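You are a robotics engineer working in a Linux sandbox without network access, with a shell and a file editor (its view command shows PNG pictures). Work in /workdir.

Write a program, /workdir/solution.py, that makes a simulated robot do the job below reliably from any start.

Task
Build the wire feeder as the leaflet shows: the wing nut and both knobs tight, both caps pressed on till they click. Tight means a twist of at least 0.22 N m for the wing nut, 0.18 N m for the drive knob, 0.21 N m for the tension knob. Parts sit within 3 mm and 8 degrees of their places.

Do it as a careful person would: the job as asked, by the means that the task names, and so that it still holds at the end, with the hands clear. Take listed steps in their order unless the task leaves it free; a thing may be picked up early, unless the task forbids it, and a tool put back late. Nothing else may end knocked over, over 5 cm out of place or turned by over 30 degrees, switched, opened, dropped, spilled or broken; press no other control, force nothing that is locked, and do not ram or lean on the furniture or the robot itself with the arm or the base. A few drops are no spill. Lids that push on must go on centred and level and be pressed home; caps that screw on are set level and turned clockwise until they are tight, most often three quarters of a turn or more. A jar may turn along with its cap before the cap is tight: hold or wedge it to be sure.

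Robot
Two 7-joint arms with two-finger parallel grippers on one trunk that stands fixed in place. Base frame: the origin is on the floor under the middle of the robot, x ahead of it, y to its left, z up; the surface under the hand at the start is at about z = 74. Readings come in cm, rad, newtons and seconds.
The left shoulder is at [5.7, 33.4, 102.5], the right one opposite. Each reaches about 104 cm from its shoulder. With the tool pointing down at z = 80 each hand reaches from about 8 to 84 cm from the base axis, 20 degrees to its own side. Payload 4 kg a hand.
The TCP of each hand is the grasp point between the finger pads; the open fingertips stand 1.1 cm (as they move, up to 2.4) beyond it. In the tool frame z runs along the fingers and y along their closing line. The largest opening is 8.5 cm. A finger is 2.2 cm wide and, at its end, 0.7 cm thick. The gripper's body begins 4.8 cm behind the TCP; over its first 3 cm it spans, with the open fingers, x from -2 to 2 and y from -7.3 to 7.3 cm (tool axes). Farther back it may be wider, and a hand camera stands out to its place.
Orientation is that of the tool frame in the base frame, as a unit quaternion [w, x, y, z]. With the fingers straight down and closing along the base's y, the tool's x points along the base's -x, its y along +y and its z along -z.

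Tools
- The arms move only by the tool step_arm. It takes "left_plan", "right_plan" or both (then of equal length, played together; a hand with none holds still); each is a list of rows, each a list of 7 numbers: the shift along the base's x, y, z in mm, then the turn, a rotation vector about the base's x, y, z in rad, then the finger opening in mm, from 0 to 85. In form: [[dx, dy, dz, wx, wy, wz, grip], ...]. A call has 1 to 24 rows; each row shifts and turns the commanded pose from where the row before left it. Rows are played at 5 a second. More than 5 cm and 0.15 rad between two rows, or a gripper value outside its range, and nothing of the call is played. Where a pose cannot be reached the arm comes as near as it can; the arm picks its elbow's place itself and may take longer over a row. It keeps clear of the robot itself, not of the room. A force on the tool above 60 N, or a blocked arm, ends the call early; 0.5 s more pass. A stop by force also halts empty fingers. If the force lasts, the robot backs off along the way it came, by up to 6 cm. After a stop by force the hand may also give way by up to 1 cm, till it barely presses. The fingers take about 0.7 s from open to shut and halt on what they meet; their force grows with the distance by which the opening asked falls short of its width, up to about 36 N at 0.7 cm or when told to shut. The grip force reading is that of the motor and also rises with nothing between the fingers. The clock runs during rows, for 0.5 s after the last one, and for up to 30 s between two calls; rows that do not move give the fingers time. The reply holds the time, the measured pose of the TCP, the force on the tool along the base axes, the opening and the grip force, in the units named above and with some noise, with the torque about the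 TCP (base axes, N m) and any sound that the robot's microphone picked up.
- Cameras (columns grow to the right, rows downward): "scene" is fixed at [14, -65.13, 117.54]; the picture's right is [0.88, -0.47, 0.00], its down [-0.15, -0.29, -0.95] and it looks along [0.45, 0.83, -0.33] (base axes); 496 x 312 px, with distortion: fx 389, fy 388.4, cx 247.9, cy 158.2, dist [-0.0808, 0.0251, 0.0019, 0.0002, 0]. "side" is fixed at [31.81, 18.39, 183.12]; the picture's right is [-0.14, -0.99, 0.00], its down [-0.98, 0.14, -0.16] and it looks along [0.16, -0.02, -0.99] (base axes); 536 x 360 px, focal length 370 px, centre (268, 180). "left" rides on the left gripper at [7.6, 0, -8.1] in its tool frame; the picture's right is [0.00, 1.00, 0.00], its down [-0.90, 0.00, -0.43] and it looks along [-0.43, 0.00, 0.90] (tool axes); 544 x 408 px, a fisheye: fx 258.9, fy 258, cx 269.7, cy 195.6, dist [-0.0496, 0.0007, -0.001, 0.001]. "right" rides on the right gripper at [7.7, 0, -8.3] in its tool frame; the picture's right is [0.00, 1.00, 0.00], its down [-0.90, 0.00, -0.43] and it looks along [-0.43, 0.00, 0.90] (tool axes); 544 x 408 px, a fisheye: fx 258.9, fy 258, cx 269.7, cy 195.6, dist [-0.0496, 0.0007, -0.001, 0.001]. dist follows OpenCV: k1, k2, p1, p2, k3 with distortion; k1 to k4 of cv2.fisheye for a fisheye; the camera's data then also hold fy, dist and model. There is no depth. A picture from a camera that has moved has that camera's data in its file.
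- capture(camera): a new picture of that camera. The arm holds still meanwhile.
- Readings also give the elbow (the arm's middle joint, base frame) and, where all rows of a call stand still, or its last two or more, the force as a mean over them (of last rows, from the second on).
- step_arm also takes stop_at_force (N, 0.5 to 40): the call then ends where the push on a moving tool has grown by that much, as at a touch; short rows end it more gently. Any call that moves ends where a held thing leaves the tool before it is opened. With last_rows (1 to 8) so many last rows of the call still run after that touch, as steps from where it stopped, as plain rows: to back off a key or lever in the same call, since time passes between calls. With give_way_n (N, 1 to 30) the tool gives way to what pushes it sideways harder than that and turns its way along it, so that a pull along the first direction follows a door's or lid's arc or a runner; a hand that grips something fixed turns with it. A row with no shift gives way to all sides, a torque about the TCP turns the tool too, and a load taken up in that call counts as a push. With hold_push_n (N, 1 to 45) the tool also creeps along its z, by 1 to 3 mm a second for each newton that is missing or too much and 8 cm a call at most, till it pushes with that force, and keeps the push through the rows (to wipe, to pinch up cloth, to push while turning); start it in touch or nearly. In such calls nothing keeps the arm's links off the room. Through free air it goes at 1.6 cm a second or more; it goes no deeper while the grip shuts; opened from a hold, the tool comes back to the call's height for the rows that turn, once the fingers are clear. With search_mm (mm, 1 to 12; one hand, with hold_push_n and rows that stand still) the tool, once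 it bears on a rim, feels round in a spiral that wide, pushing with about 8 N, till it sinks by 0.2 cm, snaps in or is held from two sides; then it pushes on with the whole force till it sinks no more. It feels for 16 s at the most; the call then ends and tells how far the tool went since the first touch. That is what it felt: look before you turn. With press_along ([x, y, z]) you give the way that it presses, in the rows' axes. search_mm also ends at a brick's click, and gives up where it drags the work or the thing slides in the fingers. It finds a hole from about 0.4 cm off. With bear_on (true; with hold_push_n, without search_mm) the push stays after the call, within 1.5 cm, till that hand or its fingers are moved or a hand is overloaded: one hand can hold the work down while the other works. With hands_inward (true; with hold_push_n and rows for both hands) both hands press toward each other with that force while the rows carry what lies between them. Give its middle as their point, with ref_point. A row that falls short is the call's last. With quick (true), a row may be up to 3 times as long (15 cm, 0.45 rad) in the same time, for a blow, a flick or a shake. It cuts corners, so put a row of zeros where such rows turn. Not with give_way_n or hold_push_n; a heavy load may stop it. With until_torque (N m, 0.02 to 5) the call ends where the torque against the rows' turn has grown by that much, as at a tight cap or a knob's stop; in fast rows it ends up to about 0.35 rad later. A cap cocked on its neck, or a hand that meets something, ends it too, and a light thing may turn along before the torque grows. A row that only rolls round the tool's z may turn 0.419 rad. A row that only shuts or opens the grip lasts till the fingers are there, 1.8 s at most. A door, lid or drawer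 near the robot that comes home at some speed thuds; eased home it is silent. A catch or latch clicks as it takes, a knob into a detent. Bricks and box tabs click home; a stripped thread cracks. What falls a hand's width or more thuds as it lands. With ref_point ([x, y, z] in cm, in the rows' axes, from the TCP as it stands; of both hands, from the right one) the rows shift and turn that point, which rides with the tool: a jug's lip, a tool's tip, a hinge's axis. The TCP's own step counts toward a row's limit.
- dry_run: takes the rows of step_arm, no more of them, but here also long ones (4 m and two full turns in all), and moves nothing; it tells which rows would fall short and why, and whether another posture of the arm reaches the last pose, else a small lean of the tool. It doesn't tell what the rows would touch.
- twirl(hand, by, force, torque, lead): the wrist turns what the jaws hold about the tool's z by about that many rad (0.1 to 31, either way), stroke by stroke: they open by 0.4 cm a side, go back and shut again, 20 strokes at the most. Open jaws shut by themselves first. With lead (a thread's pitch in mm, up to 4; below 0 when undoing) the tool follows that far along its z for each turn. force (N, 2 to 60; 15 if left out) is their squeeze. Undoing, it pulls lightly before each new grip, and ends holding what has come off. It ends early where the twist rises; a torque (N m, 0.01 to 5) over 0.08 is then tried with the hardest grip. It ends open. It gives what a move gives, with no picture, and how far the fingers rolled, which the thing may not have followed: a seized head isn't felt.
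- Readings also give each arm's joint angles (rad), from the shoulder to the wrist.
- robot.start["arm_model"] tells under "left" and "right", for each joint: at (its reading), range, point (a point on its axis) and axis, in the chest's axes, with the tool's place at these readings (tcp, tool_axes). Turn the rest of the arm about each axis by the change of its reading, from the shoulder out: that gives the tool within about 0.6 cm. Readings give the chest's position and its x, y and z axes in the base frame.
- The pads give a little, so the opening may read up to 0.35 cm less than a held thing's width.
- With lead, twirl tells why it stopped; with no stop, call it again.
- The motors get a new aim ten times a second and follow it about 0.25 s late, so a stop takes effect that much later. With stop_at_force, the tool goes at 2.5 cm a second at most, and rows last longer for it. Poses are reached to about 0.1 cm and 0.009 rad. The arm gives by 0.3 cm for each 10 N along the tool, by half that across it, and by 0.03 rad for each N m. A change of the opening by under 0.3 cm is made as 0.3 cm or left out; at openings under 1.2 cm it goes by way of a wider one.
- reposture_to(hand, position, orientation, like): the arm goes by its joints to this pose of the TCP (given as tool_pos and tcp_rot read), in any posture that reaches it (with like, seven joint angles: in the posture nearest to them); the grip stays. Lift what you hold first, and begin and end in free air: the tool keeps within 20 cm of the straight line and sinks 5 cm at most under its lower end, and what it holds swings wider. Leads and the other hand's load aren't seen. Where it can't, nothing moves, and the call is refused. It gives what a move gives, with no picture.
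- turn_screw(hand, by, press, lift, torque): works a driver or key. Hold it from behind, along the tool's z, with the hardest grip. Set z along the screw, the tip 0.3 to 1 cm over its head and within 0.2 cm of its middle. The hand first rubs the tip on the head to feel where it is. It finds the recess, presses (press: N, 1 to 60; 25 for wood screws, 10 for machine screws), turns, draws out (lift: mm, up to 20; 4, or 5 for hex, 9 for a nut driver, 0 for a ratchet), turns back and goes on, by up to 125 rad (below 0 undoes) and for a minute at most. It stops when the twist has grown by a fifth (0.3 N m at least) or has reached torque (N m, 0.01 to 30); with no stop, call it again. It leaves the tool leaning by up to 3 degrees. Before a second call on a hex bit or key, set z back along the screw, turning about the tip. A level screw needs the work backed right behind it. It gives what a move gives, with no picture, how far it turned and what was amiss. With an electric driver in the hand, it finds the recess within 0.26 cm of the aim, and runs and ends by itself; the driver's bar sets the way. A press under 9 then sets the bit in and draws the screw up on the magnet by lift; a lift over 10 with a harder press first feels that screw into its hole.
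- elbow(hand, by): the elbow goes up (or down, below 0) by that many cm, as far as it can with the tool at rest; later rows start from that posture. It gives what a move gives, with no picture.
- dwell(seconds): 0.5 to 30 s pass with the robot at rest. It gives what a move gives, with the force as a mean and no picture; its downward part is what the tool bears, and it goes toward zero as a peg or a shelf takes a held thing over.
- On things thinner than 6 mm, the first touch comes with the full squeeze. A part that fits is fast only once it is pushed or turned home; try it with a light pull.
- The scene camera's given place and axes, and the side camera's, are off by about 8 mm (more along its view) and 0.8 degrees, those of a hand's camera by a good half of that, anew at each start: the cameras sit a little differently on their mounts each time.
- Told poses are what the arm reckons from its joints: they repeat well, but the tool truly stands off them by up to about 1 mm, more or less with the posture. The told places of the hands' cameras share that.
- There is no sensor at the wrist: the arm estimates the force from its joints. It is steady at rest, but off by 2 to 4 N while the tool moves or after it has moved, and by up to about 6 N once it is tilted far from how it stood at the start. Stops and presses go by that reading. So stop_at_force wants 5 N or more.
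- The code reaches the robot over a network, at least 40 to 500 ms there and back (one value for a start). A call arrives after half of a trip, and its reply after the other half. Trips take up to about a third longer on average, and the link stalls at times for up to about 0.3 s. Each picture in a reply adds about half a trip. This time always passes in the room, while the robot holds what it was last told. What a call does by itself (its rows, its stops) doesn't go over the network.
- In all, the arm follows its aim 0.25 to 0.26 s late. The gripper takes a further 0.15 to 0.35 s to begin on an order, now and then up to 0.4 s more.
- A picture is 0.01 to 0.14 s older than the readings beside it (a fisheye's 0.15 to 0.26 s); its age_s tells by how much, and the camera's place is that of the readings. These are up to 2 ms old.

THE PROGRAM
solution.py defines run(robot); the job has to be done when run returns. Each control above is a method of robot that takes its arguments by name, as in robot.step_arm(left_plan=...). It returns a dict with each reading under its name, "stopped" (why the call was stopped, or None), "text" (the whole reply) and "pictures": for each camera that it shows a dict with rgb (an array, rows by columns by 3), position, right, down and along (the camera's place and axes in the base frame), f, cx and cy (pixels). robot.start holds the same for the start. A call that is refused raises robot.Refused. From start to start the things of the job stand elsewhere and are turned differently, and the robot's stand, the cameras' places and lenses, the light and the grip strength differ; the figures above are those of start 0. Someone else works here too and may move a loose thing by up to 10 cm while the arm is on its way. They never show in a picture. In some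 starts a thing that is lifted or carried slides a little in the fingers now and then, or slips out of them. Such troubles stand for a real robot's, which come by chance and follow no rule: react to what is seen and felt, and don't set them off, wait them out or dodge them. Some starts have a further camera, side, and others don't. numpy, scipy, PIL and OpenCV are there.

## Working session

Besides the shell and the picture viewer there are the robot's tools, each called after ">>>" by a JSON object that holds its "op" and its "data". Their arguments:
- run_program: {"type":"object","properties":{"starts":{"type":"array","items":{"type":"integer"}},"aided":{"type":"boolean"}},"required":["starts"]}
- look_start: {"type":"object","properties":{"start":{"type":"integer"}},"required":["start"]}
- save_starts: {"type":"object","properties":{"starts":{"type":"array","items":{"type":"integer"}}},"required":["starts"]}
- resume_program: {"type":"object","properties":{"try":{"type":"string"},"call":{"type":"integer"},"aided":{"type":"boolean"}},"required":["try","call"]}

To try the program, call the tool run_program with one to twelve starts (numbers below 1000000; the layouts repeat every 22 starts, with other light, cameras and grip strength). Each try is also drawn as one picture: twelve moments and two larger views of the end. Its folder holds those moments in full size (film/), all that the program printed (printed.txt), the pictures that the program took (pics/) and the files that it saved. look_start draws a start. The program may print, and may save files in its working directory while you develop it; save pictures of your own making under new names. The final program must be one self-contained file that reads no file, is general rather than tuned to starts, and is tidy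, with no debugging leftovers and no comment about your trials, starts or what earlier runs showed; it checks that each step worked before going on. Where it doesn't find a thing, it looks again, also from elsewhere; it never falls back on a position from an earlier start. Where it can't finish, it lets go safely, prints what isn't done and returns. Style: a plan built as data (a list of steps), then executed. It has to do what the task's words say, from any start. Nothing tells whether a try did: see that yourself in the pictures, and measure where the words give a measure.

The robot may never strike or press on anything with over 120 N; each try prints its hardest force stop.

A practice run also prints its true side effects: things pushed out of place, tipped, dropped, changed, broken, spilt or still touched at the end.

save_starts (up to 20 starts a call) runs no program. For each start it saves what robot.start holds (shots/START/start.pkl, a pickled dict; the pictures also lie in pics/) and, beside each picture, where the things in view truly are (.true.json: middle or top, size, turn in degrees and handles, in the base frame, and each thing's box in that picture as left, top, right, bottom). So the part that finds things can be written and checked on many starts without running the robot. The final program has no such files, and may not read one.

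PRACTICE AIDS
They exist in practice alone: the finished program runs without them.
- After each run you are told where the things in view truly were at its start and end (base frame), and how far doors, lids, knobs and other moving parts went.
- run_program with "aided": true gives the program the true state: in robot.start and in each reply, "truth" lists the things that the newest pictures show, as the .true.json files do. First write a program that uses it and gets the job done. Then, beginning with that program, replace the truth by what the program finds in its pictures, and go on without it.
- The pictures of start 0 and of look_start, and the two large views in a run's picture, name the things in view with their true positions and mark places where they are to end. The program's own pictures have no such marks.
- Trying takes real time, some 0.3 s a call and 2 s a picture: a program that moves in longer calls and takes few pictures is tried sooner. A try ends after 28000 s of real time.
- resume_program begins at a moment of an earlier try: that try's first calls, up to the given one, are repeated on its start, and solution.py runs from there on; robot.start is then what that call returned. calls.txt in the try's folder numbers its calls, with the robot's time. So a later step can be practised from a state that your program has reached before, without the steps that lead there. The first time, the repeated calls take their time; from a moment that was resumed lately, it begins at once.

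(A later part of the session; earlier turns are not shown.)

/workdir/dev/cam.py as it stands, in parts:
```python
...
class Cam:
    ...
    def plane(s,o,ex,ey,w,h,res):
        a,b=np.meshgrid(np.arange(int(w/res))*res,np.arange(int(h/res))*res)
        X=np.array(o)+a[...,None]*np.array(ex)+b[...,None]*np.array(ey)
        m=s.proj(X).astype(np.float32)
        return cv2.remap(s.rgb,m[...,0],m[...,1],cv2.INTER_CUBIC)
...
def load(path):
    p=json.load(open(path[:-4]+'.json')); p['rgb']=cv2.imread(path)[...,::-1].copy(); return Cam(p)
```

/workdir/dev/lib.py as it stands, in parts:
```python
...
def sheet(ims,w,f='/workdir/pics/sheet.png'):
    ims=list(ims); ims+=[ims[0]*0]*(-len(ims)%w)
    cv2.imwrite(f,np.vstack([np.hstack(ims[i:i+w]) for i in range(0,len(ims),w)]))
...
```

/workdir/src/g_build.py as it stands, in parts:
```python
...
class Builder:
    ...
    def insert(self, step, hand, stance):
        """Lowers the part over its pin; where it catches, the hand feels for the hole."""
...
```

```bash
cd /workdir; cat src/g_build.py src/z_debug.py; cat dev/mk.sh dev/log.sh dev/pics.py dev/lib.py
```

```text
# ---------------------------------------------------------------- building

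ATTEMPTS = 6
STROKE = 220          # of the wrist, when it turns a knob


class Builder:
    def __init__(self, robot):
        self.robot, self.bench = robot, Bench()
        self.hands = [Hand(robot, side) for side in ('left', 'right')]
        self.rng, self.whim = np.random.default_rng(0), 0.0

    def planner(self, step):
        return Planner(self.hands, self.bench, step, self.rng, self.whim)

    def travel(self, hand, goal):
        """Takes the hand to the goal, with the other one out of its way."""
        for other in self.hands:
            if other is not hand:
                self.park(other)
        hand.travel(goal, Room(self.bench))

    def park(self, hand):
        goal = np.multiply(PARK, (1, hand.sign, 1, hand.sign, 1))
        if length((hand.stance - goal)[:3]) > 2:
            hand.travel(goal, Room(self.bench))

    # ---- finding things

    def tour(self, hand, stances):
        views = []
        hand.grip(8.5)
        for stance in stances:
            self.travel(hand, np.multiply(stance, (1, hand.sign, 1, hand.sign, 1), dtype=float))
            views.append(hand.look())
        return views

    def calibrate(self, rounds):
        """Finds the feeder, and with its help how each camera sits."""
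        rough = self.bench.find_feeder([view for views in rounds.values() for view in views])
        if rough is None:
            return
        feeders = []
        for hand in reversed(self.hands):
            x, y = hand.pulled_in(np.array([*rough[:3, 3], 0, 0]))[:2]
            views = rounds[hand] + self.tour(hand, [(x, y * hand.sign, 96, yaw, 0) for yaw in (270, 180, 90, 0)])
            hand.mount, feeder, misfit = calibrate(views, rough)
            if misfit > 1:
                return
            for view in views:
                view.mounted(hand.mount)
            feeders += [(sum(view.edge_strength(*view.edges_of(PINS, pose)[1:3]).sum() for view in views[-4:]), pose)
                        for pose in (feeder, feeder @ turn(z=180))]
        self.bench.feeder = best_of(feeders)[1]

    def survey(self, wanted):
        """Looks over the table, from further places as long as one of the wanted parts has not shown."""
        bench, rounds = self.bench, {hand: [] for hand in self.hands}
        for stances in SURVEYS:
            for hand in self.hands:
                rounds[hand] += self.tour(hand, stances)
            if bench.feeder is None:
                self.calibrate(rounds)
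            if bench.feeder is not None:
                views = [view for views in rounds.values() for view in views]
                bench.sight(views)
                bench.map(views)
                if all(part in bench.loose for part in wanted):
                    return
        if bench.feeder is None:
            raise Trouble('the feeder was not found')

    def locate(self, hand, part):
        """Looks at the loose part from close by; tells whether it lies about as it was thought to."""
        view, known = hand.look(), self.bench.loose[part]
        score, pose = view.match(part, middle_of(part, known), attitudes(part), radius=1.5)
        if score < SURE:
            del self.bench.loose[part]
            raise Trouble(f'the {part.name} is not where it was')
        twist = heading(pose) - heading(known)
        if upright(pose):
            pose = pose @ turn(z=-twist + (wrapped(twist, part.period) if part.period else 0))
        self.bench.loose[part] = pose
        self.bench.map([view], pose[:3, 3], radius=10)
        return length(carried(pose, part.shape.corners) - carried(known, part.shape.corners)).max() < 0.7

    # ---- moving parts

    def fetch(self, step):
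        """Takes up the part so that it can be fitted; if need be, it is first set down at a better place."""
        part = step.part
        for _ in range(10):
            move, final = self.planner(step).next_move()
            hand, grip = move.hand, move.grip
            hand.opening = grip.width + OPEN
            self.travel(hand, raised(hand.stance_for(self.bench.loose[part] @ grip.pose), HOVER))
            if self.locate(hand, part) and self.take(step, hand, grip, final):
                if final:
                    return move
                self.put_down(hand, move.target)
        raise Trouble(f'the {part.name} could not be taken up')

    def take(self, step, hand, grip, exactly):
        """Shuts the fingers on the part under the hand; tells whether they hold it well."""
        part, pose = step.part, self.bench.loose[step.part]
        if self.planner(step).cost(hand, pose @ grip.pose, grip.width, OPEN) == np.inf:
            return False
        stance = stance_of(pose @ grip.pose, hand.stance[3])
        hand.move(raised(stance, HOVER - 1))
        if hand.lower(stance, force=9, step=0.5) > 0.25:
            hand.move(raised(hand.stance, 3))
            return False
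        hand.settle(stance)
        hand.grip(0)
        held = inverse(hand.pose) @ pose
        good = abs(hand.width - grip.width + 0.05) < 0.4
        if good and exactly:
            held = self.held_pose(hand, hand.look(), part, held)
            good = held is not None and abs((held @ grip.pose)[0, 3]) < (0.12 if step.lead else 0.3)
        if not good:
            hand.grip(grip.width + OPEN)
            hand.move(raised(hand.stance, 3))
            return False
        hand.load = part, held
        del self.bench.loose[part]
        return True

    def held_pose(self, hand, view, part, expected):
        """The pose in the tool frame at which the view shows the held part; None if it does not."""
        others = self.bench.assembly(self.bench.feeder)
        pose = view.fit(part.shape, hand.pose @ expected, SLIDE + SPIN if part is ROLL else SLIDE)
        if view.likeness(part, pose) < 0.7 * SURE:
            return None
        if part.holds[0].yaws is not ANY_WAY:
            pose = pose @ turn(z=wrapped(heading(hand.pose) - heading(pose), 180))
        held = inverse(hand.pose) @ pose
        return shift(y=-held[1, 3]) @ held          # the fingers centre it

    def put_down(self, hand, target):
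        part, held = hand.load
        stance = hand.stance_for(target @ inverse(held))
        self.travel(hand, raised(stance, 4))
        left = hand.lower(raised(stance, -0.3), force=6)
        if left > 1.2:
            raise Trouble(f'the {part.name} met something as it was set down')
        self.let_go(hand, OPEN)
        self.bench.loose[part] = shift(z=TABLE) @ min(attitudes(part), key=lambda a: abs(a[2, 2] - target[2, 2]))
        self.bench.loose[part] = shift(*target[:2, 3]) @ turn(z=heading(target)) @ self.bench.loose[part]
        hand.move(raised(hand.stance, 3), step=1)

    @staticmethod
    def let_go(hand, extra):
        hand.load = None
        hand.grip(hand.width + extra)

    # ---- fitting parts

    def aim(self, step, move):
        """Brings the held part over its pin; gives the stance at which it will rest."""
        hand, bench = move.hand, self.bench
        part, held = hand.load
        target = inverse(bench.feeder) @ move.target
        above = step.rim + 0.7 - target[2, 3]
        self.travel(hand, raised(hand.stance_for(move.target @ inverse(held)), above))
        view = hand.look()
        again = self.held_pose(hand, view, part, held)
        if again is None or length((again - held)[:3, 3]) > 0.2:
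            raise Trouble(f'the {part.name} has shifted in the fingers')
        others = [*bench.assembly(bench.feeder), (part.shape, hand.pose @ held)]
        feeder = view.fit(TOP_PLATE, bench.feeder, SLIDE + SPIN, others, reaches=(6, 3, 2, 1.5), stiffness=100)
        stance = stance_of(feeder @ target @ inverse(held), hand.stance[3])
        hand.settle(raised(stance, above - 0.3))
        return stance

    def insert(self, step, hand, stance):
        """Lowers the part over its pin; where it catches, the hand feels for the hole."""
        part, held = hand.load
        near = min(0.5, (step.rim - step.seat - step.loose) / 2)
        for twist in (0, 0, 0, *step.twists):
            turned_to = stance_of(tool_pose(stance) @ held @ turn(z=twist) @ inverse(held), stance[3])
            if twist:
                hand.move(np.array([*turned_to[:2], hand.stance[2] + 0.15, *turned_to[3:]]))
            for felt in (False, True):
                if felt:
                    hand.push(8, rows=2, search_mm=4)
                here = hand.stance if felt or hand.stance[2] < stance[2] + step.rim - step.seat - step.loose else turned_to
                if hand.lower(np.array([*here[:2], stance[2] - 0.25, *turned_to[3:]]), force=6, step=0.3) < 0.25 + near:
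                    return
        raise Trouble(f'the {part.name} would not go on')

    def tighten(self, step, hand):
        """Turns the part clockwise, stroke by stroke, till it resists with the step's torque."""
        part, held = hand.load
        hand.load, axis, z = None, (hand.pose @ held)[:2, 3], hand.stance[2]
        last_yaw, turns = 140 * hand.sign - STROKE / 2, step.loose / step.lead
        back, done, slow = 90 if part is WING_NUT else STROKE, 0.0, False
        while done < turns + 4:
            yaw = hand.stance[3]
            angle = max(yaw - last_yaw, 1)
            slow |= done + angle / 360 > turns - 1
            resists = hand.roll(-angle, 2.5 if slow else 20, step.lead * angle / 360, until_torque=step.torque)
            done += (yaw - hand.stance[3]) / 360
            hand.grip(part.holds[0].width + OPEN)
            if resists and slow:
                return
            slow |= resists
            hand.roll(back, 22)
            hand.settle(np.array([*axis, z - step.lead * min(done, turns), hand.stance[3], 0]))
            hand.grip(0)
            back = 180 if part is WING_NUT else STROKE
        hand.grip(part.holds[0].width + OPEN)
        raise Trouble(f'the {part.name} did not come tight')

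    def press(self, step, hand, stance):
        """Presses the cap home with the shut fingertips."""
        top = stance[2] - fingertip(step.part.holds[0].width) - step.part.holds[0].tip + step.part.shape.corners[:, 2].max()
        on_top = np.array([*hand.stance[:2], top + fingertip(0), *hand.stance[3:]])
        hand.move(raised(on_top, 1), step=1)
        hand.grip(0)
        hand.lower(raised(on_top, -0.4), force=6, step=0.3)
        for force in (15, 22, 30, 38):
            if not hand.clicked:
                hand.push(force)
        hand.move(raised(on_top, 1), step=1)
        if not hand.clicked:
            raise Trouble(f'the {step.part.name} did not click')

    def seated(self, hand, step, pose):
        """Whether the picture from over the seat shows the part there."""
        bench, view = self.bench, hand.look()
        others = bench.assembly(bench.feeder)
        feeder = view.fit(TOP_PLATE, bench.feeder, SLIDE + SPIN, [*others, (step.part.shape, bench.feeder @ pose)], stiffness=100)
        score, height = max((view.likeness(step.part, shift(z=z) @ feeder @ pose), z) for z in np.arange(-0.2, 1.3, 0.1))
        L('   zscan', round(score, 2), round(height, 1))
        return score > 0.7 * SURE and height < 0.35

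    def install(self, step):
        move = self.fetch(step)
        hand = move.hand
        stance = self.aim(step, move)
        hand.clicked = False
        self.insert(step, hand, stance)
        if step.lead:
            self.tighten(step, hand)
        else:
            self.let_go(hand, RELEASE)
        if step.clicks:
            self.press(step, hand, stance)
        pose = inverse(self.bench.feeder) @ move.target @ shift(z=-step.loose)
        if step.lead and step.part.period:
            pose = pose @ turn(z=hand.stance[3] - stance[3] + 135)
        hand.move(raised(np.array([*hand.stance[:2], stance[2], *hand.stance[3:]]), 5), step=1)
        if not self.seated(hand, step, pose):
            print(f'the {step.part.name} does not show in its seat')
        self.bench.fitted[step.part] = pose

    def recover(self, step):
        """Empties the hands."""
        for hand in self.hands:
            if hand.load and hand.width > 0.5:
                part, held = hand.load
                hand.move(raised(hand.stance, 0.5))
                planner, grip = self.planner(step), Grip(inverse(held), round(hand.width, 1))
                attitude = min(attitudes(part), key=lambda a: abs(a[2, 2] - (hand.pose @ held)[2, 2]))
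                moves = (planner.moves([(0, hand, grip)], places) for places in planner.free_places(attitude, hand.stance))
                self.put_down(hand, next(found[0] for found in moves if found).target)
            hand.load = None

    def carry_out(self, step):
        for attempt in range(ATTEMPTS):
            self.whim = 0.7 * attempt
            try:
                if attempt:
                    self.recover(step)
                if step.part not in self.bench.loose:
                    self.survey([step.part])
                if step.part not in self.bench.loose:
                    raise Trouble(f'the {step.part.name} was not found')
                self.install(step)
                return True
            except (Trouble, self.robot.Refused) as trouble:
                print(trouble)
        return False


def run(robot):
    builder = Builder(robot)
    for number, step in enumerate(PLAN):
        if not builder.carry_out(step):
            print('Not done:', ', '.join(step.part.name for step in PLAN[number:]))
            break
    for hand in builder.hands:
        builder.park(hand)


# ---------------------------------------------------------------- development log
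import time as _time, traceback as _tb
np.set_printoptions(precision=2, suppress=True, linewidth=200)
_log = open('log.txt', 'w', buffering=1)
_truth, _state = {}, {'clock': 0, 'n': 0}
def L(*a): print('%6.1f #%d' % (_state['clock'], _state['n']), *a, file=_log)
def _tn(p): return 'small wire spool' if p.name == 'spool' else p.name
def _tr(p):
    t = _truth.get(_tn(p)); return '' if t is None else 'TRUE %s yaw %s tilt %s' % (t['centre'], t['yaw'], t['tilt'])
class _Robot:
    def __init__(s, r): s.r = r; s.start = r.start; s.Refused = r.Refused
    def __getattr__(s, name):
        def call(**kw):
            _state['n'] += 1
            r = getattr(s.r, name)(**kw)
            _state['clock'] = r.get('clock', _state['clock'])
            for t in r.get('truth') or (): _truth[t['name']] = t
            if name == 'capture': _state['pic'], _state['truth'] = r['pictures'][kw['camera']], r.get('truth')
            if name == 'dry_run':
                if 'fall short' in r['text']: L('    dry:', r['text'][:200].replace('\n', ' | '))
            elif name != 'capture':
                extra = [l[:150] for l in r['text'].split('\n') if not l.startswith(('clock', 'left_', 'right_', 'chest', 'stops so far')) and 'changed by as much' not in l and 'joints allow' not in l]
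                side = kw.get('hand') or ('left' if 'left_plan' in kw else 'right')
                opts = {k: v for k, v in kw.items() if 'plan' not in k}
                if extra or opts: L('    ', name, opts, r[side + '_tool_pos'], 'F', r[side + '_ft_force'], 'Tz', r[side + '_wrist_torque'][2], 'w', r[side + '_width'], 'STOP' if r['stopped'] else '', *extra)
            return r
        return call
def _wrap(cls, name, after):
    f = getattr(cls, name)
    def g(*a, **k):
        t = _time.process_time()
        try: r = f(*a, **k)
        except Exception as e: L(name, 'RAISED', repr(e)); raise
        after(r, _time.process_time() - t, *a, **k); return r
    setattr(cls, name, g)
_sc = {}
_wrap(View, 'match', lambda r, t, *a, **k: _sc.update(match=round(r[0], 2)))
_wrap(View, 'likeness', lambda r, t, *a, **k: _sc.update(like=round(r, 2)))
_wrap(View, 'fit', lambda r, t, v, shape, pose, *a, **k: _sc.update({'plate' if shape is TOP_PLATE else 'fit': np.r_[(r - pose)[:3, 3], wrapped(heading(r) - heading(pose))]}))
_wrap(Builder, 'survey', lambda r, t, b, w: L('survey %.1fs' % t, b.bench.feeder[:3, 3], heading(b.bench.feeder), 'missing', [p.name for p in PARTS if p not in b.bench.loose and p not in b.bench.fitted]))
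_wrap(Planner, 'next_move', lambda r, t, p: L(p.part.name.upper(), 'plan %.1fs' % t, r[0].hand.side, 'final' if r[1] else 'stage', 'cost %.1f' % r[0].cost, r[0].hand.stance_for(p.bench.loose[p.part] @ r[0].grip.pose), r[0].hand.stance_for(r[0].target @ r[0].grip.pose)))
_wrap(Builder, 'locate', lambda r, t, b, h, p: L('  locate', r, _sc['match'], middle_of(p, b.bench.loose[p]), '%.0f' % heading(b.bench.loose[p]), _tr(p)))
_wrap(Builder, 'take', lambda r, t, b, s, h, g, e: L('  take', r, 'w', h.width))
_wrap(Builder, 'held_pose', lambda r, t, b, h, v, p, e: L('  held', _sc['like'], _sc['fit'], None if r is None else (r[:3, 3], middle_of(p, h.pose @ r), round(heading(h.pose @ r), 1)), _tr(p)))
_wrap(Builder, 'aim', lambda r, t, b, s, m: L('  aim plate', _sc['plate'], r, 'at', m.hand.stance))
_wrap(Builder, 'insert', lambda r, t, b, s, h, st: L('  inserted', h.stance - st))
_wrap(Builder, 'seated', lambda r, t, b, h, s, p: L('  seated', r, _tr(s.part)))
_move = Hand.move
def _m(h, *s, **k):
    try: _move(h, *s, **k)
    except Trouble: L('  MOVE FAILED', s[-1], 'at', h.stance); raise
Hand.move = _m
import pickle as _pk, sys as _sys
_views = []
_look = Hand.look
def _lk(h):
    v = _look(h); f = _sys._getframe(1); loc = f.f_locals; b = loc['self'].bench
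    part = loc.get('part') or getattr(loc.get('step'), 'part', None)
    _views.append(dict(tag=f.f_code.co_name, n=_state['n'], side=h.side, png=cv2.imencode('.png', v.rgb)[1], cam={k: x for k, x in _state['pic'].items() if k != 'rgb'}, tool=h.pose, width=h.width, mount=h.mount, part=part and part.name,
                       held=h.load and h.load[1], known=b.loose.get(part), feeder=b.feeder, fitted={p.name: x for p, x in b.fitted.items()}, truth=_state['truth'], pose=loc.get('pose')))
    return v
Hand.look = _lk
_roll = Hand.roll
def _rl(h, a, *r, **k):
    s = _roll(h, a, *r, **k)
    if a < 0 and _truth:
        t = [t for t in h.robot.capture(camera=h.side)['truth'] if t['name'] == _sys._getframe(1).f_locals['part'].name]
        L('   roll %.0f to %.0f' % (a, h.stance[3]), s, h.width, t and (t[0]['centre'], t[0]['yaw']))
    return s
Hand.roll = _rl
_run = run
def run(robot):
    try: _run(_Robot(robot))
    except Exception: L(_tb.format_exc()); raise
    finally: _pk.dump(_views, open('views.pkl', 'wb'))
    L('END cpu %.0f' % _time.process_time())
#!/bin/bash
cd /workdir; if [ "$1" = final ]; then cat src/[a-y]_*.py > solution.py; else cat src/*.py > solution.py; fi; python3 -m py_compile solution.py && wc -l solution.py
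#!/bin/bash
# log.sh RUN_startN [grep pattern]
f=$(ls -d /workdir/runs/$1* | head -1)/log.txt
sed -e 's/np.float64//g; s/array//g; s/step_arm //; s/stop_at_force/saf/; s/hold_push_n/push/' $f | grep -E "${2:-.}" | cut -c1-${3:-200}
import sys,glob,cv2,numpy as np
d=glob.glob('/workdir/runs/'+sys.argv[1]+'*')[0]; lo,hi=int(sys.argv[2]),int(sys.argv[3]); w=int(sys.argv[4]) if len(sys.argv)>4 else 4
fs=sorted([f for f in glob.glob(d+'/pics/*.png') if f.split('/')[-1][:3].isdigit() and lo<=int(f.split('/')[-1].split('_')[0])<=hi],key=lambda f:int(f.split('/')[-1].split('_')[0]))
ims=[]
for f in fs:
    im=cv2.imread(f); k=min(1,1400/w/544); im=cv2.resize(im,(int(544*k),int(408*k)),interpolation=cv2.INTER_AREA); cv2.putText(im,f.split('/')[-1][:-4],(3,14),0,.5,(0,255,255),1); ims.append(im)
ims+=[ims[0]*0]*(-len(ims)%w)
cv2.imwrite('/workdir/pics/sheet.png',np.vstack([np.hstack(ims[i:i+w]) for i in range(0,len(ims),w)]))
import sys,pickle,glob,time,json
for f in sorted(glob.glob('/workdir/src/[a-y]_*.py')): exec(compile(open(f).read(),f,'exec'))
np.set_printoptions(precision=2,suppress=True,linewidth=170)
STARTS=(1,2,3,6,7,9,11,13,17,18)
def toolpose(r,s):
    T=shift(*r[s+'_tool_pos']); q=r[s+'_tcp_rot']; T[:3,:3]=Rotation.from_quat([*q[1:],q[0]]).as_matrix(); return T
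def mkview(d,mount=np.zeros(6)): return View(d['pic'],toolpose(d['read'],d['side']),d['read'][d['side']+'_width'],mount)
def data(i): return pickle.load(open(f'/workdir/data/data{i}.pkl','rb'))
def tname(p): return 'small wire spool' if p.name=='spool' else p.name
def sheet(ims,w,f='/workdir/pics/sheet.png'):
    ims=list(ims); ims+=[ims[0]*0]*(-len(ims)%w)
    cv2.imwrite(f,np.vstack([np.hstack(ims[i:i+w]) for i in range(0,len(ims),w)]))
def crop(v,X,half,n=160,pix=(),text=''):
    u=v.project(X); k=n/(2*half*v.scale(np.array(X)))
    M=np.array([[k,0,n/2-k*u[0]],[0,k,n/2-k*u[1]]])
    im=cv2.warpAffine(np.ascontiguousarray(v.rgb[...,::-1]),M,(n,n),flags=cv2.INTER_CUBIC)
    for P,col in zip(pix,((255,0,255),(0,255,255),(255,255,0))):
        for p in P: cv2.circle(im,tuple(np.round((M@[*p,1])*4).astype(int)),2,col,-1,cv2.LINE_AA,2)
    cv2.putText(im,text,(2,11),0,.38,(0,0,0),3); cv2.putText(im,text,(2,11),0,.38,(255,255,255),1)
    return im
def truepose(p,t):
    yaw=t['yaw']
    if p is WING_NUT and t['tilt']>45: R=turn(z=yaw+90)@turn(y=-90)
    elif p is WING_NUT: R=turn(z=yaw+90)
    else: R=turn(z=yaw)
    return shift(*t['centre'])@R@shift(*-p.shape.middle)
BYNAME={p.name:p for p in PARTS}
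def views(*runs,tag=None,part=None):
    out=[]
    for r in runs:
      for f in sorted(glob.glob(f'/workdir/runs/{r}*/views.pkl')):
        for d in pickle.load(open(f,'rb')):
            if tag and d['tag'] not in tag.split() or part and d['part']!=part: continue
            d['v']=View(dict(d['cam'],rgb=cv2.imdecode(d['png'],1)),d['tool'],d['width'],d['mount']); d['run']=f.split('/')[-2]
            d['p']=BYNAME.get(d['part']); d['T']={t['name']:t for t in d['truth'] or ()}; d['t']=d['p'] and d['T'].get(tname(d['p'])); out.append(d)
    return out
OFF=np.array([.03,.1,0])
```

View /workdir/start0/pics/000_scene.png

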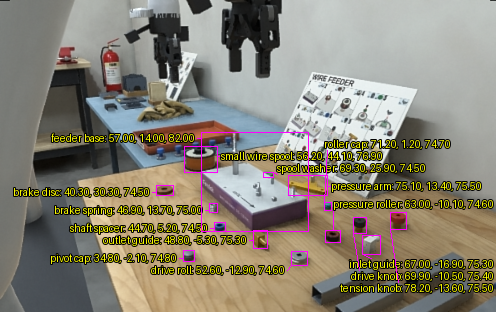

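```bash
cd /workdir; ls pics | head -80; ls runs; ls dev; head -c 2500 dump.txt; nproc; free -g
```

```text
sheet.png
sheet2.png
002_start0
003_start0
004_start0
005_start0
006_start0
007_start0
008_start0
009_start0
010_start0
011_start0
012_start1
012_start3
013_start11
013_start13
013_start17
013_start18
013_start2
013_start6
013_start7
013_start9
014_start0
015_start0
016_start0
017_start0
018_start0
019_start0
__pycache__
cal0.pkl
cal1.pkl
cal1.py
cal2.py
cam.py
geo.py
hand.py
leaf.py
lib.py
log.sh
mk.sh
mv.py
mv2.py
parts.py
pics.py
pins.py
t_cal.py
t_dim.py
t_fail.py
t_fing.py
t_match.py
t_nut.py
t_plate.py
t_survey.py
v1.py
v2.py
v3.py
START 0 ['scene', 'right', 'left', 'side'] [44.07, 31.72, 103.96] [45.47, -6.79, 109.28] [0.01, -0.0, 102.49]
    brake disc [40.3, 30.3, 74.5] [4.4, 4.4, 1.0] -179.0 0 [74.0, 75.0] []
    brake spring [46.9, 13.7, 75.0] [1.8, 1.7, 2.0] 3.0 0 [74.0, 76.0] []
    drive knob [69.9, -10.5, 75.4] [2.6, 2.6, 2.8] 75.0 0 [74.0, 76.8] []
    drive roll [52.6, -12.9, 74.6] [3.0, 3.0, 1.2] 166.0 0 [74.0, 75.2] []
    feeder base [57.0, 14.0, 82.0] [28.0, 14.4, 16.0] -90.0 0 [74.0, 90.0] []
    inlet guide [67.0, -16.9, 75.3] [3.6, 1.6, 2.6] -168.0 0 [74.0, 76.6] []
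    outlet guide [48.8, -5.3, 75.3] [4.0, 1.6, 2.6] -91.0 0 [74.0, 76.6] []
    pivot cap [34.8, -2.1, 74.8] [2.0, 2.0, 1.6] -73.0 0 [74.0, 75.5] []
    pressure arm [75.1, 13.4, 75.5] [10.9, 5.4, 3.0] 118.0 0 [74.0, 77.0] []
    pressure roller [63.0, -10.1, 74.6] [2.9, 2.9, 1.2] 114.0 0 [74.0, 75.2] []
    roller cap [71.2, 1.2, 74.7] [1.7, 1.7, 1.4] -7.0 0 [74.0, 75.4] []
    shaft spacer [44.7, 5.2, 74.5] [2.2, 2.2, 1.0] 1.0 0 [74.0, 75.0] []
    small wire spool [56.2, 44.1, 76.9] [10.0, 10.0, 5.8] -16.0 0 [74.0, 79.8] []
    spool washer [69.3, 25.9, 74.5] [3.6, 3.6, 1.0] -46.0 0 [74.0, 75.0] []
    tension knob [78.2, -13.6, 75.5] [3.2, 3.2, 3.0] 135.0 0 [74.0, 77.0] []
    wing nut [66.9, 37.9, 74.8] [3.6, 1.7, 2.1] 132.0 90 [74.0, 75.7] []
START 1 ['scene', 'right', 'left', 'side'] [45.33, 29.97, 108.92] [50.27, -20.79, 104.96] [0.01, 0.01, 102.48]
    brake disc [41.9, 21.1, 74.5] [4.4, 4.4, 1.0] -82.0 0 [74.0, 75.0] []
    brake spring [73.5, 26.1, 75.0] [1.8, 1.7, 2.0] 54.0 0 [74.0, 76.0] []
    drive knob [41.8, 0.6, 75.4] [2.6, 2.6, 2.8] -66.0 0 [74.0, 76.8] []
    drive roll [69.7, 14.7, 74.6] [3.0, 3.0, 1.2] -80.0 0 [74.0, 75.2] []
    inlet guide [51.5, -8.5, 75.3] [3.6, 1.6, 2.6] -65.0 0 [74.0, 76.6] []
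    outlet guide [60.7, -8.9, 75.3] [4.0, 1.6, 2.6] -53.0 0 [74.0, 76.6] []
    pivot cap [71.4, 2.5, 74.8] [2.0, 2.0, 1.6] 114.0 0 [74.0, 75.5] []
    pressure arm [77.5, -20.0, 75.5] [10.9, 5.4, 3.0] 3.0 0 [74.0, 77.0] []
    pressure roller [39.7, -5.0, 74.6] [2.9, 2.9, 1.2] 17.0 0 [74.0, 75.2] []
    roller cap [45.2, -14.8, 74.7] [1.7, 1.7, 1.4] 12.0 0 [74.0, 75.4] []
    shaft spacer [68.6, -7.7, 74.5] [2.2, 2.2, 1.0] 46.0 0 [74.0, 75.0] []
    short tube [54.3, -23.7, 75.2] [12.4, 2.5, 2.5] 0.0 0 [74.0, 76.5] []
    small wire spool [47.1, 37.3, 76.9] [10.0, 10.0, 5.8] 94.0 0 [74.0, 79.8] []
    spool washer [65.7, 34.5, 74.5] [3.6, 3.6, 1.0] 71.0 0 [74.0, 75.0] []
    tension kno2
               total        used        free      shared  buff/cache   available
Mem:               3           0           3           0           0           3
Swap:              0           0           0
```

```bash
cd /workdir; cat dev/leaf.py; ls runs/002_start0 runs/003_start0 runs/004_start0 runs/002_start0/pics runs/003_start0/pics | head -80
```

```text
import sys,glob; sys.path.insert(0,'dev')
from cam import *
fs=sorted(glob.glob('runs/002_start0/pics/*left.png'))
up=np.array([0.43,0,0.9]); n=np.array([-0.9,0,0.43])
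ims=[]
for f in fs:
    c=load(f)
    if c.p[0]<60: continue
    t=((np.array([83,0,74])-c.p)@n)/(-1); X=c.p-n*((c.p-np.array([83,0,74]))@n)
    o=X+np.array([0,7,0])+up*3.5
    ims.append(c.plane(o,(0,-1,0),-up,14,12,0.02)[...,::-1])
for k in range(3):
    r=ims[k*5:k*5+5]
    if k==1: r=r[::-1]
    cv2.imwrite(f'/tmp/leaf{k}.png',np.vstack([np.hstack(r[:3]),np.hstack(r[3:]+[r[0]*0])]))
runs/002_start0:
calls.txt
film
film.png
pics
printed.txt
solution.py

runs/002_start0/pics:
000_left.json
000_left.png
000_right.json
000_right.png
000_scene.json
000_scene.png
000_side.json
000_side.png
005_left.json
005_left.png
007_left.json
007_left.png
009_left.json
009_left.png
012_left.json
012_left.png
014_left.json
014_left.png
016_left.json
016_left.png
019_left.json
019_left.png
021_left.json
021_left.png
023_left.json
023_left.png
025_left.json
025_left.png
028_left.json
028_left.png
030_left.json
030_left.png
032_left.json
032_left.png
034_left.json
034_left.png
037_left.json
037_left.png

runs/003_start0:
calls.txt
film
film.png
pics
printed.txt
solution.py

runs/003_start0/pics:
000_left.json
000_left.png
000_right.json
000_right.png
000_scene.json
000_scene.png
000_side.json
000_side.png
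003_right.json
003_right.png
006_right.json
006_right.png
008_right.json
008_right.png
010_right.json
010_right.png
013_right.json
013_right.png
015_right.json
015_right.png
018_right.json
018_right.png
020_right.json
```

```bash
cd /workdir; python3 - <<'E'
import sys,glob; sys.path.insert(0,'dev')
from cam import *
fs=sorted(glob.glob('runs/002_start0/pics/*left.png'))
up=np.array([0.43,0,0.9]); n=np.array([-0.9,0,0.43])
ims=[]
for f in fs:
    c=load(f)
    if c.p[0]<60: continue
    X=c.p-n*((c.p-np.array([83,0,74]))@n)
    o=X+np.array([0,7,0])+up*3.5
    ims.append(c.plane(o,(0,-1,0),-up,14,12,0.04)[...,::-1])
print(len(ims),ims[0].shape)
rows=[]
for k in range(3):
    r=ims[k*5:k*5+5]
    if k==1: r=r[::-1]
    rows.append(np.hstack(r))
cv2.imwrite('pics/sheet.png',np.vstack(rows))
E
```

```text
15 (300, 350, 3)
```

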